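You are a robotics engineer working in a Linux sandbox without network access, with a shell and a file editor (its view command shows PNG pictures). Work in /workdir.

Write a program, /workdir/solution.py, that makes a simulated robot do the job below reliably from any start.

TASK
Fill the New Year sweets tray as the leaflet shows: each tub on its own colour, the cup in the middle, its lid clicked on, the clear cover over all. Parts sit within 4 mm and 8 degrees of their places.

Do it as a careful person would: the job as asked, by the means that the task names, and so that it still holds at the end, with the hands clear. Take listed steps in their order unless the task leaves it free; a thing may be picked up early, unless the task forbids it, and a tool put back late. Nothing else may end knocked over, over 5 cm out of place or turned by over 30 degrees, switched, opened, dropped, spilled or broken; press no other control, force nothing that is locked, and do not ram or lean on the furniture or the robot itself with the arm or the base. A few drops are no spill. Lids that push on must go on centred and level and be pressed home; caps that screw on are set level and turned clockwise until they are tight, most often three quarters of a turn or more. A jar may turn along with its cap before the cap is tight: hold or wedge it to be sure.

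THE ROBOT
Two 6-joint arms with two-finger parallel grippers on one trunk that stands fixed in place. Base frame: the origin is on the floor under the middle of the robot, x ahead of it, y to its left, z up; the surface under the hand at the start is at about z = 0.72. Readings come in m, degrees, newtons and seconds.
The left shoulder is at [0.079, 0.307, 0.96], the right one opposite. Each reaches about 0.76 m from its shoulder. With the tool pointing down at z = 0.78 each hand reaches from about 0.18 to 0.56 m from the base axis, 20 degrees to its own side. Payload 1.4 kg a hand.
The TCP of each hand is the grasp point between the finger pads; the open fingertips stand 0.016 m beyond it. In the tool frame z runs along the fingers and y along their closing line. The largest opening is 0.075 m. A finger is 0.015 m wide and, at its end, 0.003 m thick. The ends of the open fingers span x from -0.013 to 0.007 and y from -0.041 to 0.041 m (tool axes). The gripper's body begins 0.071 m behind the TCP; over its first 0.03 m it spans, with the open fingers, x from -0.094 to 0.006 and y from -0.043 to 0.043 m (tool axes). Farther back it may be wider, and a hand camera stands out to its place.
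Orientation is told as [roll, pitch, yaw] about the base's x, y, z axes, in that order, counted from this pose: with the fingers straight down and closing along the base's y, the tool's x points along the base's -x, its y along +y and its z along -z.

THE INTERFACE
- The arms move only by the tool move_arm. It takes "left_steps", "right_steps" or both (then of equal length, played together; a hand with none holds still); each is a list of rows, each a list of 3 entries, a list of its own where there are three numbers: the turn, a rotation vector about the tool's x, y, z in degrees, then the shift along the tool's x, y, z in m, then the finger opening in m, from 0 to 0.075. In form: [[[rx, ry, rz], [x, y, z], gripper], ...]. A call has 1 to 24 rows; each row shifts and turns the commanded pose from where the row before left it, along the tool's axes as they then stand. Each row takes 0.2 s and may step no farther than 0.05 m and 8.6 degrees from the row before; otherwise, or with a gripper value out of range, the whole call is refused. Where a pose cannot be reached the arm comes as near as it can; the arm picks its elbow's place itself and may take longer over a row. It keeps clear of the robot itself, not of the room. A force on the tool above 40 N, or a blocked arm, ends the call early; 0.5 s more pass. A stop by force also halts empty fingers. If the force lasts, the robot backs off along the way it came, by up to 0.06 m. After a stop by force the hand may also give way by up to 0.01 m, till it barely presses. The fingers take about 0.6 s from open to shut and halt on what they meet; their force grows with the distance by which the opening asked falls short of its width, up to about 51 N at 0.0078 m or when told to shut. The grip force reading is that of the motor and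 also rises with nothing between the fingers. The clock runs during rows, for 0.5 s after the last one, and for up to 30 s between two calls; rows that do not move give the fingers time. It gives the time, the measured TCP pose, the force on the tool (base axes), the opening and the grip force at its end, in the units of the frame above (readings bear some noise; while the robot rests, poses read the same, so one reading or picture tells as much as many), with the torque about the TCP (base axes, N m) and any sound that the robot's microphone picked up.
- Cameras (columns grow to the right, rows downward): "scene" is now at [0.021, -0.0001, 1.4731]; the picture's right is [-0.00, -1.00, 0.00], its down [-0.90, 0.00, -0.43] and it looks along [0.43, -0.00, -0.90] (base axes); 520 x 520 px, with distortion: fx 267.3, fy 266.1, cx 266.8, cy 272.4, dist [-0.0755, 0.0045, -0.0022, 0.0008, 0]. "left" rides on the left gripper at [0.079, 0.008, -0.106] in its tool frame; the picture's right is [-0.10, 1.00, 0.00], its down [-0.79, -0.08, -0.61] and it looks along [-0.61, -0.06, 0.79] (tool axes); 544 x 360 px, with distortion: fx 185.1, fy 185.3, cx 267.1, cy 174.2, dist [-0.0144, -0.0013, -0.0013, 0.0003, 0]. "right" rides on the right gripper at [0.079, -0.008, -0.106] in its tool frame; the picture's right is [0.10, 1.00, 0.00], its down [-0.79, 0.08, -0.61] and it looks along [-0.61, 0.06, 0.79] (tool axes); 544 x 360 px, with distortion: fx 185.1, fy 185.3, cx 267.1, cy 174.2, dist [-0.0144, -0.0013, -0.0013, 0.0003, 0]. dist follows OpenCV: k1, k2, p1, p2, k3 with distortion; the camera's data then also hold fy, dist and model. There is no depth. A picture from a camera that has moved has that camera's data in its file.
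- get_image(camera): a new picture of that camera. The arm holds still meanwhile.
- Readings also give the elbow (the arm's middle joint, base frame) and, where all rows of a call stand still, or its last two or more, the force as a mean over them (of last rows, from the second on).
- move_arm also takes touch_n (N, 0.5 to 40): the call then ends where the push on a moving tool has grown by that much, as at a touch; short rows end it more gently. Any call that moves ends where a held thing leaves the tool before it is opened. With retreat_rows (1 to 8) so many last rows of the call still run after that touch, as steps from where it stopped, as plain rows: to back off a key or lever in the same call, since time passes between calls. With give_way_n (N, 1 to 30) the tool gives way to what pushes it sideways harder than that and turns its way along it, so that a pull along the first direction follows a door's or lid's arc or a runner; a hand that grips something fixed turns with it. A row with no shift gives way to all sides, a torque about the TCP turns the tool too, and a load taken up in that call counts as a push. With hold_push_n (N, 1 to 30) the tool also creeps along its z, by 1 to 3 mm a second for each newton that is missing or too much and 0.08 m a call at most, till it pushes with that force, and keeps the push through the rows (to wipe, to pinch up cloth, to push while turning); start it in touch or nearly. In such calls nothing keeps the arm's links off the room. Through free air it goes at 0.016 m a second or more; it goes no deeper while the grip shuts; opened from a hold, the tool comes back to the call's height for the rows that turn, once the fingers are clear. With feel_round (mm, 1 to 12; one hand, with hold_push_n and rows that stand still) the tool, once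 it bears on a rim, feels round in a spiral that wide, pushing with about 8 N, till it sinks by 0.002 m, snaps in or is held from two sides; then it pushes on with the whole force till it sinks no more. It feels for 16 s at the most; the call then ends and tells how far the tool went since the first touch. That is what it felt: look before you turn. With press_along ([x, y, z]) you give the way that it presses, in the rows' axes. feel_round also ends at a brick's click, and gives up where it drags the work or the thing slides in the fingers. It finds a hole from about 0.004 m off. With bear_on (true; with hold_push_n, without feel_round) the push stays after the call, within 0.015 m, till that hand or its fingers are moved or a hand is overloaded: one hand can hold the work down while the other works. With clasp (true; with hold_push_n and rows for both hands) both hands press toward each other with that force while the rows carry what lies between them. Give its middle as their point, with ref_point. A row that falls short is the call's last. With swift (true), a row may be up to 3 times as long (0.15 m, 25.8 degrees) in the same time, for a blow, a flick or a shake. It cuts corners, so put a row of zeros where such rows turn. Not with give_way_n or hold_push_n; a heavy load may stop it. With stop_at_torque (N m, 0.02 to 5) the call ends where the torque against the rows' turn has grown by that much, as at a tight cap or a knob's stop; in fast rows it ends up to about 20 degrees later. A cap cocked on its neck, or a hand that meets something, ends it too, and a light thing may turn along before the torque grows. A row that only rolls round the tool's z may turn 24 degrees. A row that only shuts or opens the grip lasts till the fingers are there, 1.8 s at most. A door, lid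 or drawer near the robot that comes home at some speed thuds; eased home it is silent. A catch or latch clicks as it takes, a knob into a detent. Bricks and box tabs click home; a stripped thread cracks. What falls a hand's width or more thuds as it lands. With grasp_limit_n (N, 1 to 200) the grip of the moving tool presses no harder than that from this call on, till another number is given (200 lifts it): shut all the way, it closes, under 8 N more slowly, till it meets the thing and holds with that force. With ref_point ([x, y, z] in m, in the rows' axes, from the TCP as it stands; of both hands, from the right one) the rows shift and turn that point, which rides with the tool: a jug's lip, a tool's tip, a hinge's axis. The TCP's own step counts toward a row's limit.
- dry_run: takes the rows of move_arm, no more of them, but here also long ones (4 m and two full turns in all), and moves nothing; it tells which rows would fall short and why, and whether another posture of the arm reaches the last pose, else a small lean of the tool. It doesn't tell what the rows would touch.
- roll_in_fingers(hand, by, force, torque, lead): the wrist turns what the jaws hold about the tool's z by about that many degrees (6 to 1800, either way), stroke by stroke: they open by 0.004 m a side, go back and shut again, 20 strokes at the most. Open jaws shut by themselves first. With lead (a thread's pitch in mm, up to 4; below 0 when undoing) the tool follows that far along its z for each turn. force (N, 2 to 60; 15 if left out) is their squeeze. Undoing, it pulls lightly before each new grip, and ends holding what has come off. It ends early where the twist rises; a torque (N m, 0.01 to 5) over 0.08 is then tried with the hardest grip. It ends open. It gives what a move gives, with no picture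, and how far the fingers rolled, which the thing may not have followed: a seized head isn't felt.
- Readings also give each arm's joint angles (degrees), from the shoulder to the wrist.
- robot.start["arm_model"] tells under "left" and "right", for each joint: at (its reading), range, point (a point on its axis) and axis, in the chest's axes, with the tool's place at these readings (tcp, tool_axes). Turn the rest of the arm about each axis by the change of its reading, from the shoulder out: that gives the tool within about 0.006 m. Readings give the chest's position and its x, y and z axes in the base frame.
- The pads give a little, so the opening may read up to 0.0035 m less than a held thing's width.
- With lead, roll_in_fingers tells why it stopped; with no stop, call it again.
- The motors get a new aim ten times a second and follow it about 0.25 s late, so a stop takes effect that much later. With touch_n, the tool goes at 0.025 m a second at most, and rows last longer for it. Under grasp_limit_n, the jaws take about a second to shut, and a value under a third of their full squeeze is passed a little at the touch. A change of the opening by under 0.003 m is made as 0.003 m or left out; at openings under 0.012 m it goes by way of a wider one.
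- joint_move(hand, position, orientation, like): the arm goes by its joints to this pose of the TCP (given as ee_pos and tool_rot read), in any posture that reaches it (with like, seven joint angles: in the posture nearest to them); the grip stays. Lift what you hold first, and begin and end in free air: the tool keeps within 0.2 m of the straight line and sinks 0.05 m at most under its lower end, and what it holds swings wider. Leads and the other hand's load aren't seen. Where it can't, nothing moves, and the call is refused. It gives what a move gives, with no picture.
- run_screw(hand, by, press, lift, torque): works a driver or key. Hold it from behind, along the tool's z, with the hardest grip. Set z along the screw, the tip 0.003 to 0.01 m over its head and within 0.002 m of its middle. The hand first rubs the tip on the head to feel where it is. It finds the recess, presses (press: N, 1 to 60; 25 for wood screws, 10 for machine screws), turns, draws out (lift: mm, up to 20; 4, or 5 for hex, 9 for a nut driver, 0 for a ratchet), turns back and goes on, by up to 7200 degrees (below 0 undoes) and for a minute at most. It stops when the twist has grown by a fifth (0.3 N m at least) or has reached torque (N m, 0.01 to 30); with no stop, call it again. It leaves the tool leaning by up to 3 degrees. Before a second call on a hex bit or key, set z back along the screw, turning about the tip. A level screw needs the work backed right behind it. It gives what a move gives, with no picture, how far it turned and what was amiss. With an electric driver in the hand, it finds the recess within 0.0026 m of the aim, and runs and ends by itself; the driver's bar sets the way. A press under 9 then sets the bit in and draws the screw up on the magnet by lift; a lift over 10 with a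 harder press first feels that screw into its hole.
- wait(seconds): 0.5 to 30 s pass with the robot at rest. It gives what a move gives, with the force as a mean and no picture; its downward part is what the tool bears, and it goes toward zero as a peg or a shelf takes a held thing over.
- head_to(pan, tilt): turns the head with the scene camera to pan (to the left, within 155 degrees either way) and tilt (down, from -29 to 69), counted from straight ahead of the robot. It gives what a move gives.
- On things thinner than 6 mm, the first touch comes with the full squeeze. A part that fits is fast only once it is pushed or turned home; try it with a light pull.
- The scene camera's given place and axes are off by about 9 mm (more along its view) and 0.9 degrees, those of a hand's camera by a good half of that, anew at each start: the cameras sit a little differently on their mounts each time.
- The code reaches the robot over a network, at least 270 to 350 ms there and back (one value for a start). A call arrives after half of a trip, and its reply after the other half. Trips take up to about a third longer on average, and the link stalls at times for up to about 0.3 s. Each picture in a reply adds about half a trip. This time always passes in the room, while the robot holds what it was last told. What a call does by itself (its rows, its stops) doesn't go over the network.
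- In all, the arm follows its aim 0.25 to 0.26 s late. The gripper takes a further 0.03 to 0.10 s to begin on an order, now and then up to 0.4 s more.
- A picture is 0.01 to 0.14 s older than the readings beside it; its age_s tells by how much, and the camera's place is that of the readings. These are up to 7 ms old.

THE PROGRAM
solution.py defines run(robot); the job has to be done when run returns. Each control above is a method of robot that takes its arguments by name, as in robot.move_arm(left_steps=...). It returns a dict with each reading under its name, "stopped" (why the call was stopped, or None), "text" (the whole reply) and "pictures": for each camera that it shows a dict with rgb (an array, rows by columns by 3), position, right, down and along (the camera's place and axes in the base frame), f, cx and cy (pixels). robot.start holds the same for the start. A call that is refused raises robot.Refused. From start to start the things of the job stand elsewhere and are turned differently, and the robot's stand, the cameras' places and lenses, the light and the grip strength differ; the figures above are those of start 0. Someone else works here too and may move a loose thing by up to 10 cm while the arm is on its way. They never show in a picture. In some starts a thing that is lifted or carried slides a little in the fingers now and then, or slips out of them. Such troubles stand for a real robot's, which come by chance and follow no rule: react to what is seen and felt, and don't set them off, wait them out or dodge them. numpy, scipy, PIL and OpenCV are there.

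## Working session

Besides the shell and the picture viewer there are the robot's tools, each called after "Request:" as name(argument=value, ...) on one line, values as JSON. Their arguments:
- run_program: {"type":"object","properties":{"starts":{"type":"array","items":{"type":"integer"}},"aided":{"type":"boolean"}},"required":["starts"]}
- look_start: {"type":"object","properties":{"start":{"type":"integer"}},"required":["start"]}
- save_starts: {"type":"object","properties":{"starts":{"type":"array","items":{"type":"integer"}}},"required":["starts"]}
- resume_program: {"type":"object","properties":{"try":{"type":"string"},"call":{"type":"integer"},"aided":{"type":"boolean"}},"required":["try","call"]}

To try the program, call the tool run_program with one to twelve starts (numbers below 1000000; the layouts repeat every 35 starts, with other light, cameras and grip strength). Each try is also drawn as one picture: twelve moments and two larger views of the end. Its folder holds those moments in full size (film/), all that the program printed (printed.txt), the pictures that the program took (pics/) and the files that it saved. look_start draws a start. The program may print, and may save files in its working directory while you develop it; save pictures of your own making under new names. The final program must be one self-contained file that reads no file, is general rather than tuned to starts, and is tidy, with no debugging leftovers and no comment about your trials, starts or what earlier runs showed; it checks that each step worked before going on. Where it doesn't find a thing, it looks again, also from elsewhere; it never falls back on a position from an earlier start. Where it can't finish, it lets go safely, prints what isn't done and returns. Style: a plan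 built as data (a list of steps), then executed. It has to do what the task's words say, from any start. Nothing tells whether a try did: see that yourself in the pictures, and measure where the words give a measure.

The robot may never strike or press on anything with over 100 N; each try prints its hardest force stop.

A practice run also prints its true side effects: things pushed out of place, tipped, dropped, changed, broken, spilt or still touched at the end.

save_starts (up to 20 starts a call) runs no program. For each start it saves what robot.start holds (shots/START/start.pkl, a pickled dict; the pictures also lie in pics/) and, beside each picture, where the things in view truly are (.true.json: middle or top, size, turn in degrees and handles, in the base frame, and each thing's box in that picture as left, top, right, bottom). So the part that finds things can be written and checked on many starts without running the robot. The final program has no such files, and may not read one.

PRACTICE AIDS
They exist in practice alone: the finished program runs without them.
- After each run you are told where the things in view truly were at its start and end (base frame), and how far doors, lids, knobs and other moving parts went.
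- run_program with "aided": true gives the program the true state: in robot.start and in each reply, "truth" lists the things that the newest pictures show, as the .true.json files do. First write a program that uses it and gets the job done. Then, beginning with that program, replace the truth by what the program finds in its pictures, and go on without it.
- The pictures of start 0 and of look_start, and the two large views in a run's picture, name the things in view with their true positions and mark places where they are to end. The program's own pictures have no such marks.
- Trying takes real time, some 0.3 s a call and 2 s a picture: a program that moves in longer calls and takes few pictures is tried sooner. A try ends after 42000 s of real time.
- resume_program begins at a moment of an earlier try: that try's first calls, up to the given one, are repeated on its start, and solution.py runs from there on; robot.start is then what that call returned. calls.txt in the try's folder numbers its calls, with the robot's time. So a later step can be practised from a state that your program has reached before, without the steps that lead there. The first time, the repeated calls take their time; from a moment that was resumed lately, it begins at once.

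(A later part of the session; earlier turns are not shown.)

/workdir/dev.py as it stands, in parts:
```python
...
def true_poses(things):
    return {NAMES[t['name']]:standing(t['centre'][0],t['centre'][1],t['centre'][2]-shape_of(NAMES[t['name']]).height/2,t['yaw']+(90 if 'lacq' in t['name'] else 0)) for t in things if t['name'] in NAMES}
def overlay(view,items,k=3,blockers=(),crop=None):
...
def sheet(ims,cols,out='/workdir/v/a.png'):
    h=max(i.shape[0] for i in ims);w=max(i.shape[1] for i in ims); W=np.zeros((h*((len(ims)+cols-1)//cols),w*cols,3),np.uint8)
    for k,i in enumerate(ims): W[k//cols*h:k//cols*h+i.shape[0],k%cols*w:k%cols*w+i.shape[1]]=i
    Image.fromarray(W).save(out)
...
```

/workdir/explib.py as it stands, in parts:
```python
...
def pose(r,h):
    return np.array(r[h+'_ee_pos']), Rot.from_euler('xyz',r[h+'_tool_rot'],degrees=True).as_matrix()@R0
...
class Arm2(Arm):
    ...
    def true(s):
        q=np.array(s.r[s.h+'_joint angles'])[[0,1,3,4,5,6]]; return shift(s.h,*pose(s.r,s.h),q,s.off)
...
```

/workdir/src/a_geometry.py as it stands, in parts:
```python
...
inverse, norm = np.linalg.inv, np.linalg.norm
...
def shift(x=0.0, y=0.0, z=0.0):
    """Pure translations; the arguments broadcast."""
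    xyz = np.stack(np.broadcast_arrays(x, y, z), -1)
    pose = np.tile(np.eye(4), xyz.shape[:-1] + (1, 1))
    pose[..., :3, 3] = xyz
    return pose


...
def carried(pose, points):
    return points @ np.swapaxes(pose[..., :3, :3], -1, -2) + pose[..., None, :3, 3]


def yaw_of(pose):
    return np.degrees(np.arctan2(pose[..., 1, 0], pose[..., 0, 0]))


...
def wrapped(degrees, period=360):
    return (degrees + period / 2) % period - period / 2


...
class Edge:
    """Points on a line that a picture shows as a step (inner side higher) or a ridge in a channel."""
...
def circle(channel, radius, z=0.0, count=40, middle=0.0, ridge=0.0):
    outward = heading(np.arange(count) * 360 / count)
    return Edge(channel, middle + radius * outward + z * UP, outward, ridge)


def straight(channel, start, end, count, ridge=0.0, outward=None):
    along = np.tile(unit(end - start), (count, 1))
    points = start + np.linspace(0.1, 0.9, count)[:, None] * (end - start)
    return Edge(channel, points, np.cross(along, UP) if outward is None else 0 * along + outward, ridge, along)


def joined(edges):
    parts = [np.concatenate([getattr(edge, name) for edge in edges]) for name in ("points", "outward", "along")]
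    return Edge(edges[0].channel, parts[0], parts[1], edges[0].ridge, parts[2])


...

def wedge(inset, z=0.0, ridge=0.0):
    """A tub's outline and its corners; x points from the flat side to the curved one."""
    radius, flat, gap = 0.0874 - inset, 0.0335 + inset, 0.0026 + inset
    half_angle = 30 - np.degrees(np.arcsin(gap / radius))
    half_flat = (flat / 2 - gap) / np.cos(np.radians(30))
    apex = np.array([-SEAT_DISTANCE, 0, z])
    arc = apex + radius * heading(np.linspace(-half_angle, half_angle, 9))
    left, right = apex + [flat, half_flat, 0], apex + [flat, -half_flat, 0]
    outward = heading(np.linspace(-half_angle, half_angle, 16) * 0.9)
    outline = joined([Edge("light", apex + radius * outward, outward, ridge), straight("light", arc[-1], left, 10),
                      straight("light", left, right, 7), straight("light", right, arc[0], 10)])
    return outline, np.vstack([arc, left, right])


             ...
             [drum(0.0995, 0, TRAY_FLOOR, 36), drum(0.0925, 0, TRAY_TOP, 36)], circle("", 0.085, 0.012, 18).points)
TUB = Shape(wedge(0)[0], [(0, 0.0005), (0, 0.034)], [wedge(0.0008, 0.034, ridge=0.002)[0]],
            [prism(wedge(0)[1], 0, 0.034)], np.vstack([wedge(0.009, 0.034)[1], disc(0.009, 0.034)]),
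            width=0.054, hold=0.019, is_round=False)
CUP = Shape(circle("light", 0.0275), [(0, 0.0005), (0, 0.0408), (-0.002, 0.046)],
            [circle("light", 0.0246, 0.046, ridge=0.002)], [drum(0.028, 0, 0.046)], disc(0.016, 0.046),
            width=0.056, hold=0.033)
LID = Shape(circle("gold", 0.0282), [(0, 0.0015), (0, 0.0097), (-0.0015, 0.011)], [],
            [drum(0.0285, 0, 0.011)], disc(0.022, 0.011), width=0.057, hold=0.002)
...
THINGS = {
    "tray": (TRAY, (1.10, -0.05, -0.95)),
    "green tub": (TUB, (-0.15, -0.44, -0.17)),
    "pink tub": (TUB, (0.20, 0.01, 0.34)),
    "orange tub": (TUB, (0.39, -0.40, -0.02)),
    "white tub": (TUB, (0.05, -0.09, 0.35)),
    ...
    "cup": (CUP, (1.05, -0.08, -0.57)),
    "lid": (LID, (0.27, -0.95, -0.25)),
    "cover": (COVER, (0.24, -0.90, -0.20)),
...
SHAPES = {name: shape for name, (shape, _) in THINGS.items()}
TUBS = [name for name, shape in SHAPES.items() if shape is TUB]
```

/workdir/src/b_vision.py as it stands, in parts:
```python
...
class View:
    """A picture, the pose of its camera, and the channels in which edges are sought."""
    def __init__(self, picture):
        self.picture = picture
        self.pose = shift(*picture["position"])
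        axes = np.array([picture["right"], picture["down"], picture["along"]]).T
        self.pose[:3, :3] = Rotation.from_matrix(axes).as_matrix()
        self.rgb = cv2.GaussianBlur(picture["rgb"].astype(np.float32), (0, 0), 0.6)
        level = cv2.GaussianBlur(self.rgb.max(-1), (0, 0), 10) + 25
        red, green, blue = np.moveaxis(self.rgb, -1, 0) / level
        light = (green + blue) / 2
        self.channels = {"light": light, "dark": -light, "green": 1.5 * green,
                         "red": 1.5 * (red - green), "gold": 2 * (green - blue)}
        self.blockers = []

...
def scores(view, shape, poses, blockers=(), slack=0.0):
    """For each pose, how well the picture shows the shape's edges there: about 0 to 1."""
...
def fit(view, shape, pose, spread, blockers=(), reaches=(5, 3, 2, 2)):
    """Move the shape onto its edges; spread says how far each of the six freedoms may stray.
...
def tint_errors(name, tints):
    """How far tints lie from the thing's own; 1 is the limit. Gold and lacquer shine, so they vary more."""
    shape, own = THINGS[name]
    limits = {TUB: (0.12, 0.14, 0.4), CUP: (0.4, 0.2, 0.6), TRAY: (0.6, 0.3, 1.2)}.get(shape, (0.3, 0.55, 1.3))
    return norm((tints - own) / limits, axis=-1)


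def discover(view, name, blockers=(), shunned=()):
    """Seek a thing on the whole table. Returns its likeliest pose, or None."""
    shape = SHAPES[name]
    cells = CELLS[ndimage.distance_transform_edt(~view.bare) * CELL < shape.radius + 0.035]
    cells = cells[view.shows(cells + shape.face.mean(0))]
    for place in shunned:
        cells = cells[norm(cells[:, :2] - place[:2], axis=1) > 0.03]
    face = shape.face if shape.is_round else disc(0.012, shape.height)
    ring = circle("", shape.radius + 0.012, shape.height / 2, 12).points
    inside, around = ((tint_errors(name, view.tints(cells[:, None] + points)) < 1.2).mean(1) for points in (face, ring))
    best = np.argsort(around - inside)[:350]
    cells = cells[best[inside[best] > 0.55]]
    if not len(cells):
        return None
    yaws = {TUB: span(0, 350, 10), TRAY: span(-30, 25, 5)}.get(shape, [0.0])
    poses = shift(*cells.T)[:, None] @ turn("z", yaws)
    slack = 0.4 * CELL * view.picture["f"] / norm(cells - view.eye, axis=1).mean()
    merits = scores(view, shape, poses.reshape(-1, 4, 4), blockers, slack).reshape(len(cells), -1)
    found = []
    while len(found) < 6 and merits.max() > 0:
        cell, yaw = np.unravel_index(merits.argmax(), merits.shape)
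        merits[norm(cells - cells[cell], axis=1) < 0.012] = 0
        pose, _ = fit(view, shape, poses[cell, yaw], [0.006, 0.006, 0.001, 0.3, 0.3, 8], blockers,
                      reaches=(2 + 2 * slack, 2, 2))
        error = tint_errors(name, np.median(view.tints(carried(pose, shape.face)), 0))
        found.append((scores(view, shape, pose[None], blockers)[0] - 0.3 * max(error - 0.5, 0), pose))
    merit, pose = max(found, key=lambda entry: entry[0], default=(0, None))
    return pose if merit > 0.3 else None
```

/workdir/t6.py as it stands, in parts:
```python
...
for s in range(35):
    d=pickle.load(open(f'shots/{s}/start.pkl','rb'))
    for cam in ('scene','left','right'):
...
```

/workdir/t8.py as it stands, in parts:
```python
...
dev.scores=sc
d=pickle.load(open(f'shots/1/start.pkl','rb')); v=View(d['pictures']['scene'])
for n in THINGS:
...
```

View /workdir/v/a.png

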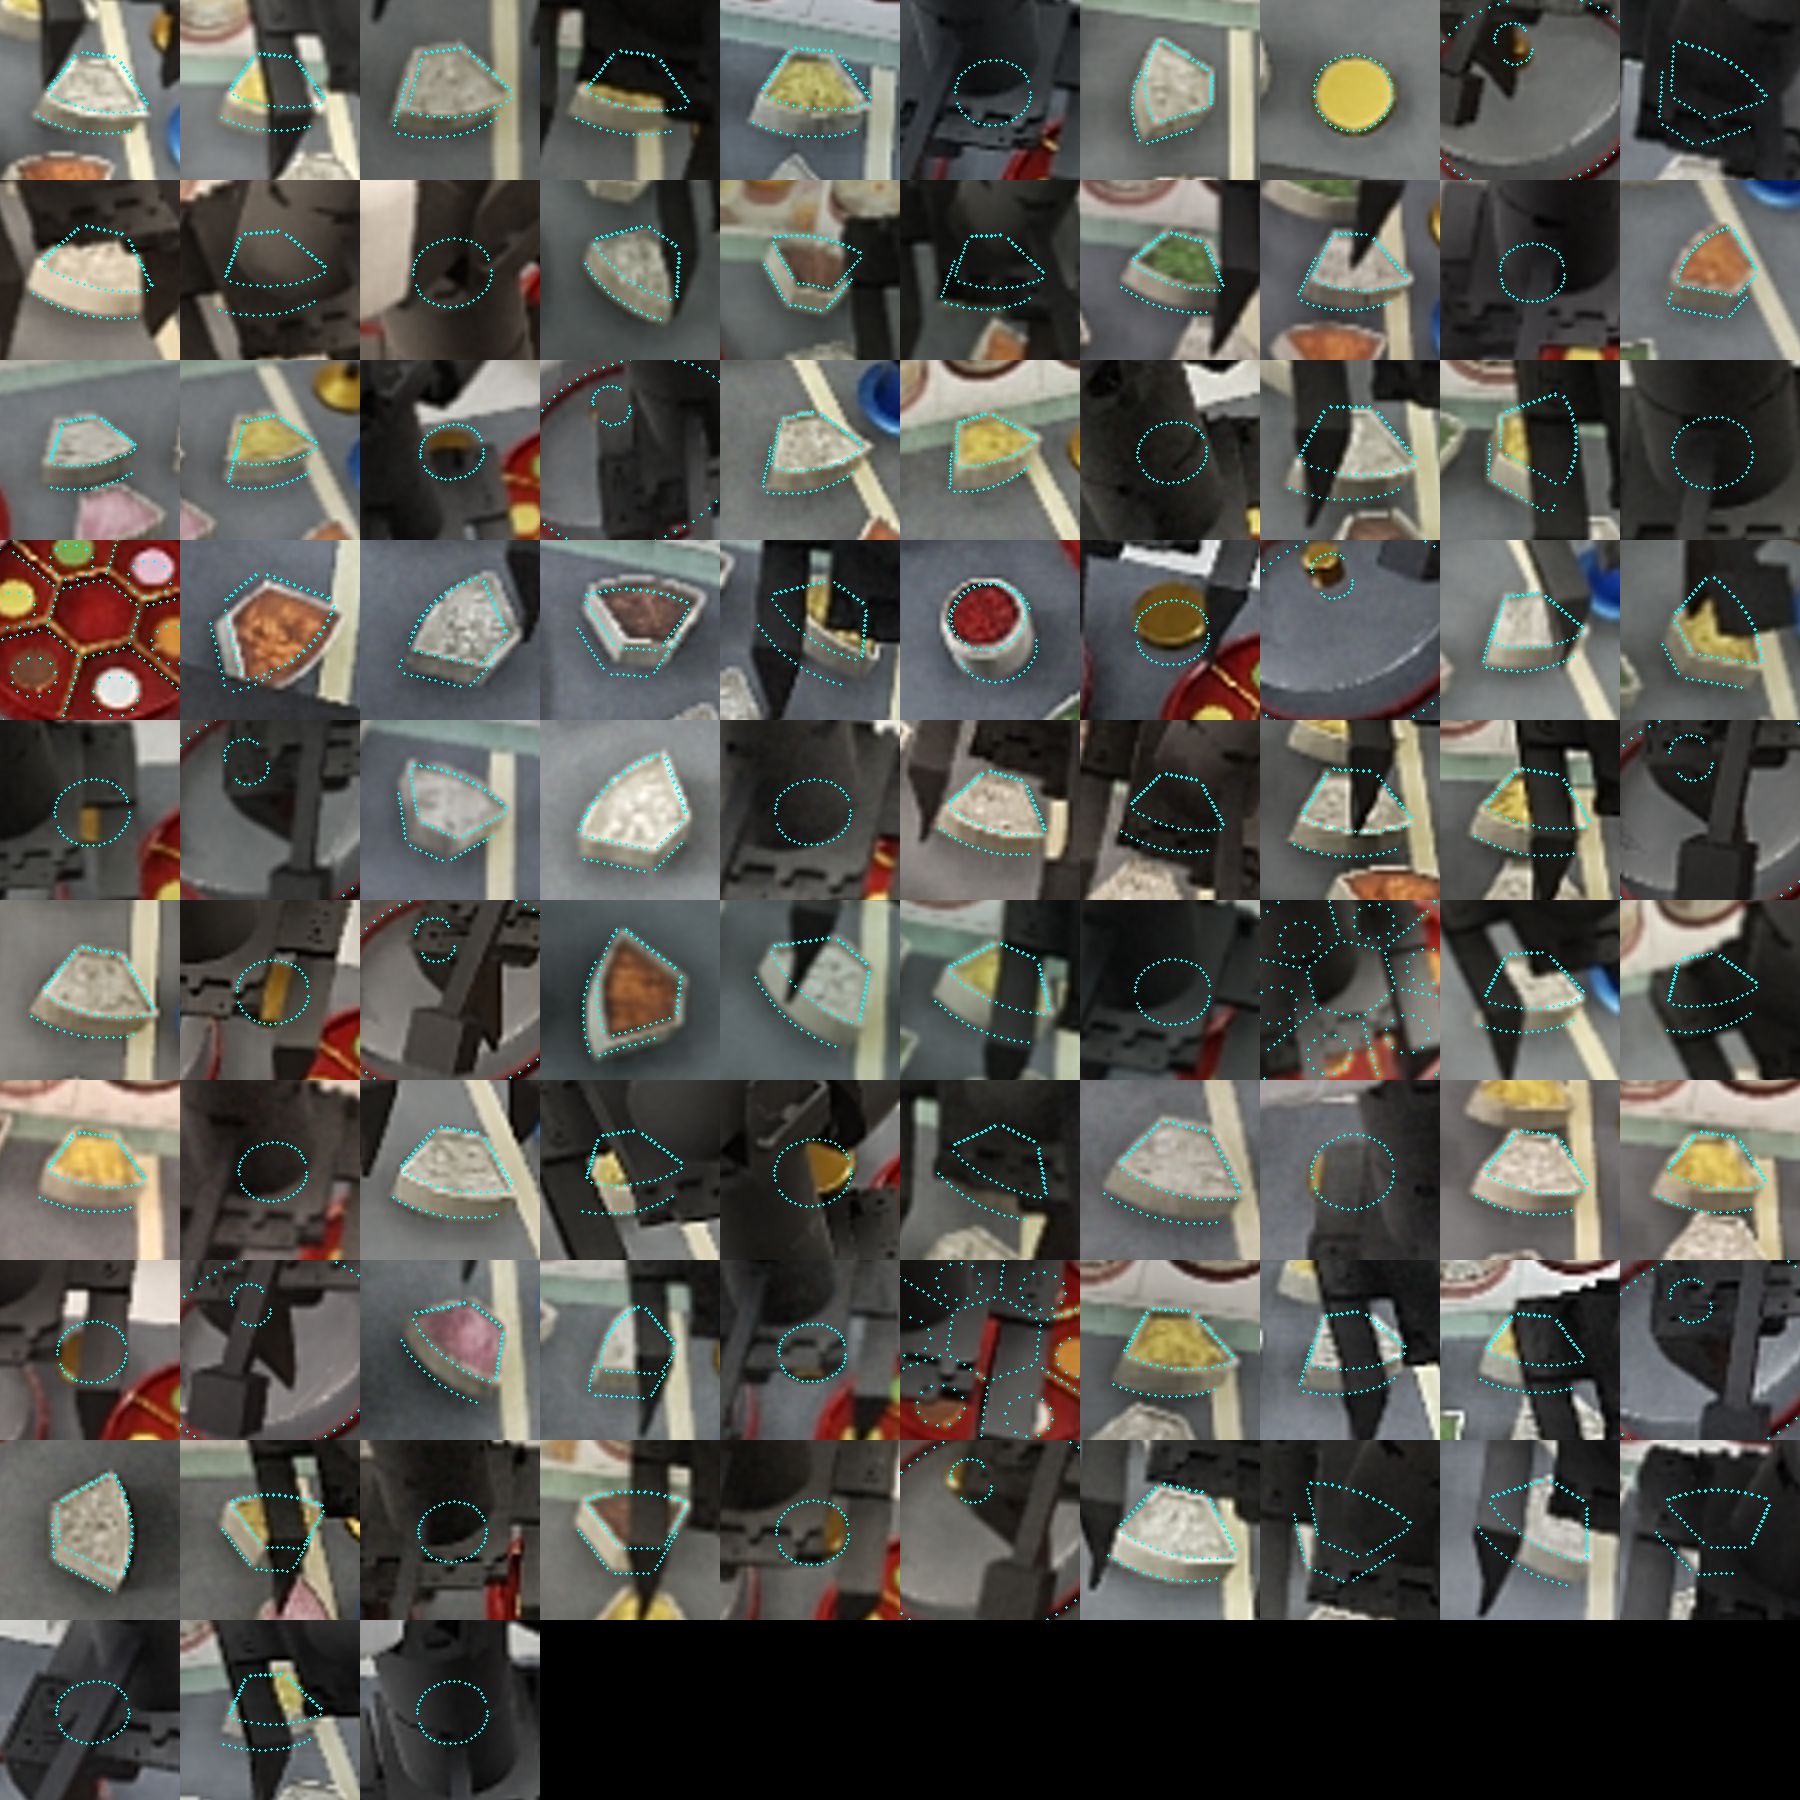

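```bash
cd /workdir && python - <<'E'
s=open('src/b_vision.py').read()
s=s.replace('''        light = (green + blue) / 2
        self.channels = {"light": light, "dark": -light, "green": 1.5 * green,
                         "red": 1.5 * (red - green), "gold": 2 * (green - blue)}
''','''        self.channels = {"white": 1.2 * np.minimum(green, blue), "green": 1.5 * green, "dark": -green,
                         "red": 1.5 * (red - green), "gold": 2 * (green - blue)}
''')
s=s.replace("(0.3, 0.55, 1.3))","(0.3, 0.55, 1.8))")
old=s[s.index("        pose, _ = fit(view, shape, poses[cell, yaw]"):s.index("    merit, pose = max(")]
new='''        pose, agreement = fit(view, shape, poses[cell, yaw], [0.006, 0.006, 0.001, 0.3, 0.3, 8], blockers,
                              reaches=(2 + 2 * slack, 2, 2))
        tints = view.tints(carried(pose, shape.face))
        error = max(tint_errors(name, np.median(tints, 0)) - 0.6, 0) + (shape is LID) * 2 * tints[:, 2].std()
        found.append(((agreement + scores(view, shape, pose[None], blockers)[0]) / 2 - 0.5 * error, pose))
    LAST[name] = sorted([(round(m, 2), np.round(p[:2, 3], 2).tolist()) for m, p in found])[::-1]
'''
s=s.replace(old,new)+"\nLAST = {}\n"
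open('src/b_vision.py','w').write(s)
s=open('src/a_geometry.py').read()
s=s.replace("def wedge(inset, z=0.0, ridge=0.0):","def wedge(inset, z=0.0, channel=\"green\", ridge=0.0):")
s=s.replace('''joined([Edge("light", apex + radius * outward, outward, ridge), straight("light", arc[-1], left, 10),
                      straight("light", left, right, 7), straight("light", right, arc[0], 10)])''','''joined([Edge(channel, apex + radius * outward, outward, ridge), straight(channel, arc[-1], left, 10),
                      straight(channel, left, right, 7), straight(channel, right, arc[0], 10)])''')
s=s.replace("[wedge(0.0008, 0.034, ridge=0.002)[0]],","\n            [wedge(0.0008, 0.034, \"white\", ridge=0.002)[0], wedge(-0.0003, 0.034)[0]],").replace(", \n",",\n")
s=s.replace('circle("light", 0.0275)','circle("green", 0.0275)').replace('circle("light", 0.0246','circle("white", 0.0246')
s=s.replace("(0.27, -0.95, -0.25)","(0.23, -0.90, -0.10)")
open('src/a_geometry.py','w').write(s)
E
cat > t7.py <<'E'
from dev import *
import time,sys
from multiprocessing import Pool
def one(s):
    d=pickle.load(open(f'shots/{s}/start.pkl','rb')); v=View(d['pictures']['scene']); T=true_poses(json.load(open(f'shots/{s}/pics/000_scene.true.json'))['things'])
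    F={n:discover(v,n) for n in THINGS}; o=[]; ims=[]; st=[]
    ok=[n for n in T if F[n] is not None and norm(F[n][:2,3]-T[n][:2,3])<0.05]; off=np.median([F[n][:2,3]-T[n][:2,3] for n in ok],0)
    for n in T:
        p=shift(*off)@T[n]; P=np.vstack([carried(p,SHAPES[n].corners*[.9,.9,1]),carried(p,SHAPES[n].face)])
        t=v.tints(P); hid=((t[:,2]<-0.55)&(norm(t[:,:2],axis=1)<0.2)).mean()>0.08
        good=n in ok and norm(F[n][:2,3]-p[:2,3])<.013 and (n not in TUBS or abs(wrapped(yaw_of(F[n])-yaw_of(p)))<8)
        if hid: continue
        L=LAST.get(n,[]); other=[m for m,q in L if norm(np.array(q)-p[:2,3])>0.03]
        if good: st.append((n,L[0][0],max(other+[0])))
        else: o.append(f'{n} {L[:2]}'); ims.append(overlay(v,[(SHAPES[n],p)],4,crop=90))
    return o,ims,st
R=Pool(2).map(one,range(35)); st={}
for s,(o,i,t) in enumerate(R):
    if o: print(s,'; '.join(o).replace('np.float64',''))
    for n,a,b in t: st.setdefault(n,[]).append([a,b,a-b])
for n,a in st.items(): print(n,len(a),np.round(np.percentile(a,[0,50,100],axis=0).T,2).tolist())
sheet([i for r in R for i in r[1]],10)
E
export OMP_NUM_THREADS=1; timeout 500 python t7.py
```

```text
0 white tub [((0.58), [0.45, -0.32]), ((0.43), [0.82, 0.58])]
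1 white tub [((0.3), [0.53, 0.45]), ((0.27), [0.54, 0.45])]
3 brown tub [((0.43), [0.58, -0.1]), ((0.4), [0.55, -0.08])]; white tub [((0.39), [0.51, 0.44]), ((0.25), [0.47, -0.66])]
5 brown tub [((0.36), [0.62, -0.24]), ((0.32), [0.6, -0.23])]
6 white tub [((0.56), [0.45, -0.19]), ((0.49), [0.48, -0.19])]
7 orange tub [((0.57), [0.41, -0.59]), ((0.53), [0.4, -0.27])]; green tub [((0.54), [0.57, -0.27]), ((0.38), [0.57, -0.28])]
8 orange tub [((0.55), [0.52, -0.65]), ((0.43), [0.46, -0.37])]; white tub [((0.36), [0.3, 0.67]), ((0.35), [0.53, 0.64])]
9 orange tub [((0.62), [0.45, -0.67]), ((0.52), [0.34, -0.39])]; brown tub [((0.42), [0.62, -0.24]), ((0.37), [0.62, -0.22])]; white tub [((0.45), [0.64, -0.02]), ((0.39), [0.62, -0.01])]
11 green tub [((0.44), [0.54, -0.13]), ((0.38), [0.53, -0.12])]
12 orange tub [((0.51), [0.43, -0.48]), ((0.42), [0.72, -0.37])]; brown tub [((0.5), [0.75, -0.36]), ((0.43), [0.57, -0.02])]
15 brown tub [((0.21), [0.59, -0.07]), ((0.04), [0.65, -0.07])]; white tub [((0.47), [0.69, 0.19]), ((0.41), [0.63, -0.32])]
16 brown tub [((0.32), [0.66, -0.03]), ((0.31), [0.79, -0.34])]; white tub [((0.4), [0.68, -0.42]), ((0.37), [0.68, 0.39])]
17 orange tub [((0.5), [0.4, -0.44]), ((0.48), [0.31, -0.15])]
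18 orange tub [((0.6), [0.46, -0.54]), ((0.6), [0.44, -0.27])]
19 brown tub [((0.41), [0.71, -0.41]), ((0.33), [0.58, -0.08])]; white tub [((0.38), [0.44, -0.24]), ((0.31), [0.61, -0.63])]
20 orange tub [((0.52), [0.47, -0.51]), ((0.18), [0.43, -0.55])]; white tub [((0.44), [0.52, -0.23]), ((0.35), [0.57, -0.25])]
22 pink tub [((0.56), [0.34, -0.08]), ((0.5), [0.35, -0.08])]; green tub [((0.5), [0.33, -0.24]), ((0.45), [0.34, -0.24])]; brown tub [((0.33), [0.6, -0.09]), ((0.13), [0.64, -0.1])]
23 white tub [((0.46), [0.51, -0.4]), ((0.34), [0.87, 0.53])]
25 white tub [((0.43), [0.59, -0.07]), ((0.43), [0.43, -0.34])]
26 white tub [((0.35), [0.6, -0.37]), ((0.28), [0.41, 0.28])]
29 brown tub [((0.4), [0.62, -0.16]), ((0.4), [0.6, -0.17])]
30 white tub [((0.48), [0.3, -0.11]), ((0.45), [0.65, 0.09])]
34 green tub [((0.52), [0.47, -0.26]), ((0.49), [0.45, -0.25])]; brown tub [((0.43), [0.6, -0.25]), ((0.41), [0.57, -0.23])]; white tub [((0.44), [0.83, 0.55]), ((0.42), [0.86, 0.55])]
tray 26 [[0.63, 0.85, 0.94], [0.0, 0.0, 0.0], [0.63, 0.85, 0.94]]
orange tub 28 [[0.5, 0.72, 0.82], [0.0, 0.5, 0.6], [0.0, 0.2, 0.57]]
pink tub 33 [[0.54, 0.77, 0.87], [0.0, 0.06, 0.27], [0.41, 0.67, 0.87]]
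green tub 31 [[0.51, 0.71, 0.92], [0.0, 0.0, 0.11], [0.51, 0.71, 0.92]]
brown tub 22 [[0.41, 0.66, 0.78], [0.0, 0.14, 0.34], [0.17, 0.48, 0.78]]
cup 34 [[0.44, 0.74, 0.95], [0.14, 0.2, 0.3], [0.26, 0.53, 0.8]]
cover 9 [[0.5, 0.75, 0.88], [0.11, 0.15, 0.19], [0.36, 0.59, 0.73]]
lid 15 [[0.49, 0.96, 0.98], [0.07, 0.21, 0.63], [0.18, 0.6, 0.9]]
yellow tub 16 [[0.47, 0.65, 0.81], [0.0, 0.04, 0.26], [0.28, 0.63, 0.8]]
white tub 11 [[0.61, 0.73, 0.84], [0.33, 0.4, 0.53], [0.08, 0.35, 0.5]]
```

View /workdir/v/a.png

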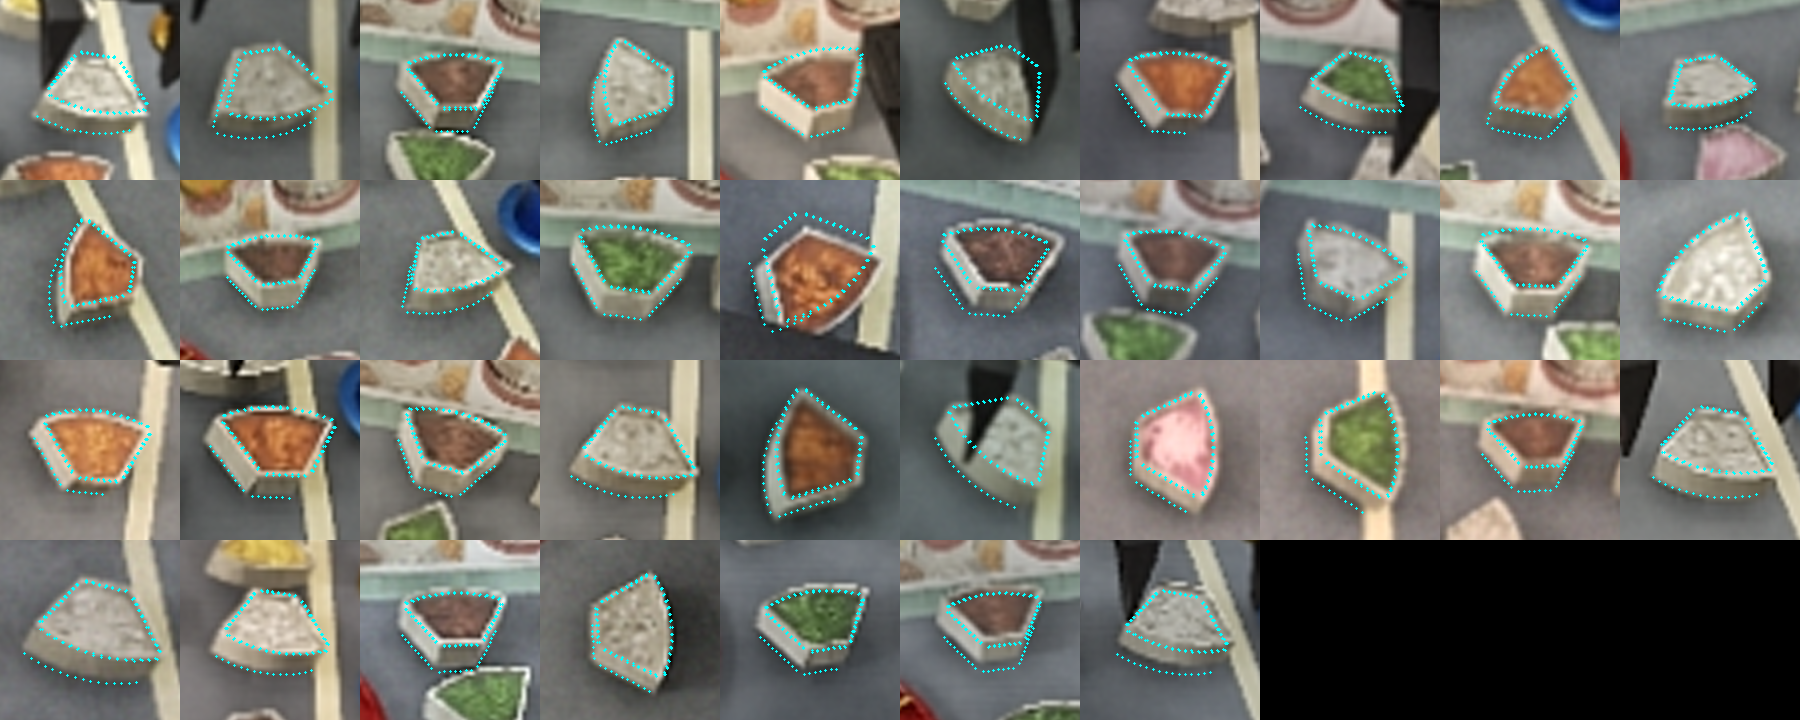

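```bash
cd /workdir && ls && cat src/a_geometry.py
```

```text
__pycache__
ba.py
cal1.py
cal2.pkl
cal2.py
cal3.py
cal4.py
cal5.py
cams1.pkl
dev.py
exp007.py
explib.py
feas.py
kin.py
mont.py
mt1.pkl
pics
runs
shots
solution.py
src
start0
summ.py
t1.py
t2.py
t3.py
t4.py
t5.py
t6.py
t7.py
t8.py
v
vis0.py
"""Fill the New Year sweets tray: six tubs, the cup, its lid and the clear cover.

The head camera finds the things roughly. Each arm then calibrates itself on the tray and on its
own fingers, and its hand camera measures each thing before it is gripped, while it is held and
after it is set down. Poses are 4 x 4 matrices in the base frame; units are m, degrees and N.
"""
from collections import Counter
from dataclasses import dataclass, field
from functools import cached_property
from itertools import product

import cv2
import numpy as np
from scipy import ndimage
from scipy.optimize import least_squares, linear_sum_assignment
from scipy.spatial import ConvexHull
from scipy.spatial.transform import Rotation


class Trouble(Exception):
    """A step did not go as planned; the executor looks again and tries anew."""


# ---------------------------------------------------------------- poses

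inverse, norm = np.linalg.inv, np.linalg.norm
UP = np.array([0.0, 0.0, 1.0])


def shift(x=0.0, y=0.0, z=0.0):
    """Pure translations; the arguments broadcast."""
    xyz = np.stack(np.broadcast_arrays(x, y, z), -1)
    pose = np.tile(np.eye(4), xyz.shape[:-1] + (1, 1))
    pose[..., :3, 3] = xyz
    return pose


def turn(axis, degrees):
    """Pure rotations about x, y or z."""
    angle = np.radians(degrees)
    i, j = {"x": (1, 2), "y": (2, 0), "z": (0, 1)}[axis]
    pose = np.tile(np.eye(4), np.shape(angle) + (1, 1))
    pose[..., i, i] = pose[..., j, j] = np.cos(angle)
    pose[..., j, i], pose[..., i, j] = np.sin(angle), -np.sin(angle)
    return pose


def standing(x, y, z, yaw=0.0):
    return shift(x, y, z) @ turn("z", yaw)


def nudged(pose, change):
    """The pose shifted by change[:3] and turned about its origin by the rotation vector change[3:]."""
    new = pose.copy()
    new[:3, :3] = Rotation.from_rotvec(change[3:], degrees=True).as_matrix() @ pose[:3, :3]
    new[:3, 3] += change[:3]
    return new


def difference(new, old):
    """The change for which nudged(old, change) is new."""
    spin = Rotation.from_matrix(new[:3, :3] @ old[:3, :3].T).as_rotvec(degrees=True)
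    return np.r_[new[:3, 3] - old[:3, 3], spin]


def is_near(one, other, distance, angle):
    change = difference(one, other)
    return norm(change[:3]) < distance and norm(change[3:]) < angle


def carried(pose, points):
    return points @ np.swapaxes(pose[..., :3, :3], -1, -2) + pose[..., None, :3, 3]


def yaw_of(pose):
    return np.degrees(np.arctan2(pose[..., 1, 0], pose[..., 0, 0]))


def tilt_of(pose):
    return np.degrees(np.arccos(np.clip(pose[..., 2, 2], -1, 1)))


def wrapped(degrees, period=360):
    return (degrees + period / 2) % period - period / 2


def heading(degrees):
    angle = np.radians(degrees)
    return np.stack([np.cos(angle), np.sin(angle), np.zeros_like(angle)], -1)


def unit(vectors):
    return vectors / np.maximum(norm(vectors, axis=-1, keepdims=True), 1e-12)


def span(low, high, step):
    return np.arange(low, high + step / 2, step)


def lattice(*axes):
    """All combinations of the given values, one a row."""
    return np.array(list(product(*axes)), float)


# ---------------------------------------------------------------- the things

TABLE = 0.72
TRAY_FLOOR, TRAY_TOP, SEAT_DISTANCE, LID_SEAT = 0.007, 0.019, 0.0604, 0.040
SPOTS = 0.0607 * heading(30.0 + 60 * np.arange(6)) + 0.0063 * UP


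@dataclass
class Edge:
    """Points on a line that a picture shows as a step (inner side higher) or a ridge in a channel."""
    channel: str
    points: np.ndarray
    outward: np.ndarray
    ridge: float = 0.0
    along: np.ndarray = None

    def __post_init__(self):
        if self.along is None:
            self.along = np.cross(UP, self.outward)


@dataclass(eq=False)
class Shape:
    """A thing's form in its own frame, whose origin is the middle of its foot.

    The profile lists (growth of the outline, height). Solids are convex, given by their corners.
    It is gripped across its width with that force, the fingertips at the height hold.
    """
    outline: Edge
    profile: list
    lines: list
    solids: list
    face: np.ndarray = None
    width: float = 0.0
    hold: float = 0.0
    force: float = 12.0
    is_round: bool = True

    @cached_property
    def planes(self):
        return [planes_around(corners) for corners in self.solids]

    @cached_property
    def corners(self):
        return np.vstack(self.solids)

    @property
    def height(self):
        return self.corners[:, 2].max()

    @property
    def radius(self):
        return norm(self.corners[:, :2], axis=1).max()

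    def edges(self, eye):
        """The lines, and the silhouette as seen from eye, which is given in the thing's frame."""
        if self.outline is None:
            return self.lines
        rim, steps = self.outline, np.array(self.profile)
        sight = eye[..., None, :] - rim.points - UP * steps[:, 1].mean()
        slope = -(sight * rim.outward).sum(-1) / np.maximum(sight[..., 2], 0.005)
        grow, z = np.moveaxis(steps[np.argmax(steps[:, 0] + slope[..., None] * steps[:, 1], -1)], -1, 0)
        points = rim.points + grow[..., None] * rim.outward + z[..., None] * UP
        return [Edge(rim.channel, points, rim.outward)] + self.lines


@dataclass
class Assembly:
    """Shapes at fixed poses, seen as one body."""
    parts: list

    def edges(self, eye):
        eye = eye.reshape(-1, 3).mean(0)
        for shape, pose in self.parts:
            others = solids_of([part for part in self.parts if part[1] is not pose])
            for edge in shape.edges(carried(inverse(pose), eye[None])[0]):
                points, axes = carried(pose, edge.points), pose[:3, :3].T
                seen = unhidden(eye, points, others)
                yield Edge(edge.channel, points[seen], edge.outward[seen] @ axes, edge.ridge, edge.along[seen] @ axes)


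def planes_around(corners):
    return np.unique(ConvexHull(corners).equations.round(6), axis=0)


def solids_of(parts):
    """The planes of all convex solids of these (shape, pose) pairs."""
    return [planes @ inverse(pose) for shape, pose in parts for planes in shape.planes]


def unhidden(eye, points, solids):
    """Which points have none of the solids between them and the eye."""
    seen = np.ones(points.shape[:-1], bool)
    for planes in solids:
        start = planes[:, :3] @ eye + planes[:, 3] - 0.001
        rate = (points - eye) @ planes[:, :3].T
        cross = -start / np.where(np.abs(rate) < 1e-9, 1e-9, rate)
        enter, leave = np.where(rate < 0, cross, 0).max(-1), np.where(rate >= 0, cross, 1).min(-1)
        seen &= enter >= np.minimum(leave, 1)
    return seen


def circle(channel, radius, z=0.0, count=40, middle=0.0, ridge=0.0):
    outward = heading(np.arange(count) * 360 / count)
    return Edge(channel, middle + radius * outward + z * UP, outward, ridge)


def straight(channel, start, end, count, ridge=0.0, outward=None):
    along = np.tile(unit(end - start), (count, 1))
    points = start + np.linspace(0.1, 0.9, count)[:, None] * (end - start)
    return Edge(channel, points, np.cross(along, UP) if outward is None else 0 * along + outward, ridge, along)


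def joined(edges):
    parts = [np.concatenate([getattr(edge, name) for edge in edges]) for name in ("points", "outward", "along")]
    return Edge(edges[0].channel, parts[0], parts[1], edges[0].ridge, parts[2])


def prism(points, low, high):
    return np.vstack([points + low * UP, points + high * UP])


def drum(radius, low, high, count=24):
    return prism(circle("", radius, count=count).points, low, high)


def disc(radius, z):
    return np.vstack([circle("", share * radius, z, 8).points for share in (0.4, 1)])


def wedge(inset, z=0.0, channel="green", ridge=0.0):
    """A tub's outline and its corners; x points from the flat side to the curved one."""
    radius, flat, gap = 0.0874 - inset, 0.0335 + inset, 0.0026 + inset
    half_angle = 30 - np.degrees(np.arcsin(gap / radius))
    half_flat = (flat / 2 - gap) / np.cos(np.radians(30))
    apex = np.array([-SEAT_DISTANCE, 0, z])
    arc = apex + radius * heading(np.linspace(-half_angle, half_angle, 9))
    left, right = apex + [flat, half_flat, 0], apex + [flat, -half_flat, 0]
    outward = heading(np.linspace(-half_angle, half_angle, 16) * 0.9)
    outline = joined([Edge(channel, apex + radius * outward, outward, ridge), straight(channel, arc[-1], left, 10),
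                      straight(channel, left, right, 7), straight(channel, right, arc[0], 10)])
    return outline, np.vstack([arc, left, right])


def tray_lines():
    corners = heading(np.arange(7) * 60.0)
    top = 0.018 * UP
    ribs = [straight("gold", top + 0.0356 * a, top + end, count, ridge=0.003)
            for a, b in zip(corners, corners[1:]) for end, count in ((0.0356 * b, 6), (0.089 * a, 9))]
    return [joined(ribs), joined([circle("green", 0.0162, count=12, middle=spot) for spot in SPOTS])]


TRAY = Shape(circle("red", 0.0998, count=72), [(0, 0.0036), (0, 0.006), (-0.008, TRAY_TOP)], tray_lines(),
             [drum(0.0995, 0, TRAY_FLOOR, 36), drum(0.0925, 0, TRAY_TOP, 36)], circle("", 0.085, 0.012, 18).points)
TUB = Shape(wedge(0)[0], [(0, 0.0005), (0, 0.034)],
            [wedge(0.0008, 0.034, "white", ridge=0.002)[0], wedge(-0.0003, 0.034)[0]],
            [prism(wedge(0)[1], 0, 0.034)], np.vstack([wedge(0.009, 0.034)[1], disc(0.009, 0.034)]),
            width=0.054, hold=0.019, is_round=False)
CUP = Shape(circle("green", 0.0275), [(0, 0.0005), (0, 0.0408), (-0.002, 0.046)],
            [circle("white", 0.0246, 0.046, ridge=0.002)], [drum(0.028, 0, 0.046)], disc(0.016, 0.046),
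            width=0.056, hold=0.033)
LID = Shape(circle("gold", 0.0282), [(0, 0.0015), (0, 0.0097), (-0.0015, 0.011)], [],
            [drum(0.0285, 0, 0.011)], disc(0.022, 0.011), width=0.057, hold=0.002)
COVER = Shape(circle("gold", 0.0123, count=20), [(0, 0.0575), (0, 0.0774), (-0.001, 0.078)],
              [circle("red", 0.0955, 0.005, 72, ridge=0.007)], [drum(0.097, 0, 0.057, 36), drum(0.013, 0.057, 0.078)],
              disc(0.007, 0.075), width=0.026, hold=0.062, force=25.0)

# Each thing's shape and the tint of its face against the mat: logs of red/green, blue/green and brightness.
THINGS = {
    "tray": (TRAY, (1.10, -0.05, -0.95)),
    "green tub": (TUB, (-0.15, -0.44, -0.17)),
    "pink tub": (TUB, (0.20, 0.01, 0.34)),
    "orange tub": (TUB, (0.39, -0.40, -0.02)),
    "white tub": (TUB, (0.05, -0.09, 0.35)),
    "brown tub": (TUB, (0.25, -0.15, -0.24)),
    "yellow tub": (TUB, (0.12, -0.55, 0.16)),
    "cup": (CUP, (1.05, -0.08, -0.57)),
    "lid": (LID, (0.23, -0.90, -0.10)),
    "cover": (COVER, (0.24, -0.90, -0.20)),
}
SHAPES = {name: shape for name, (shape, _) in THINGS.items()}
TUBS = [name for name, shape in SHAPES.items() if shape is TUB]
```

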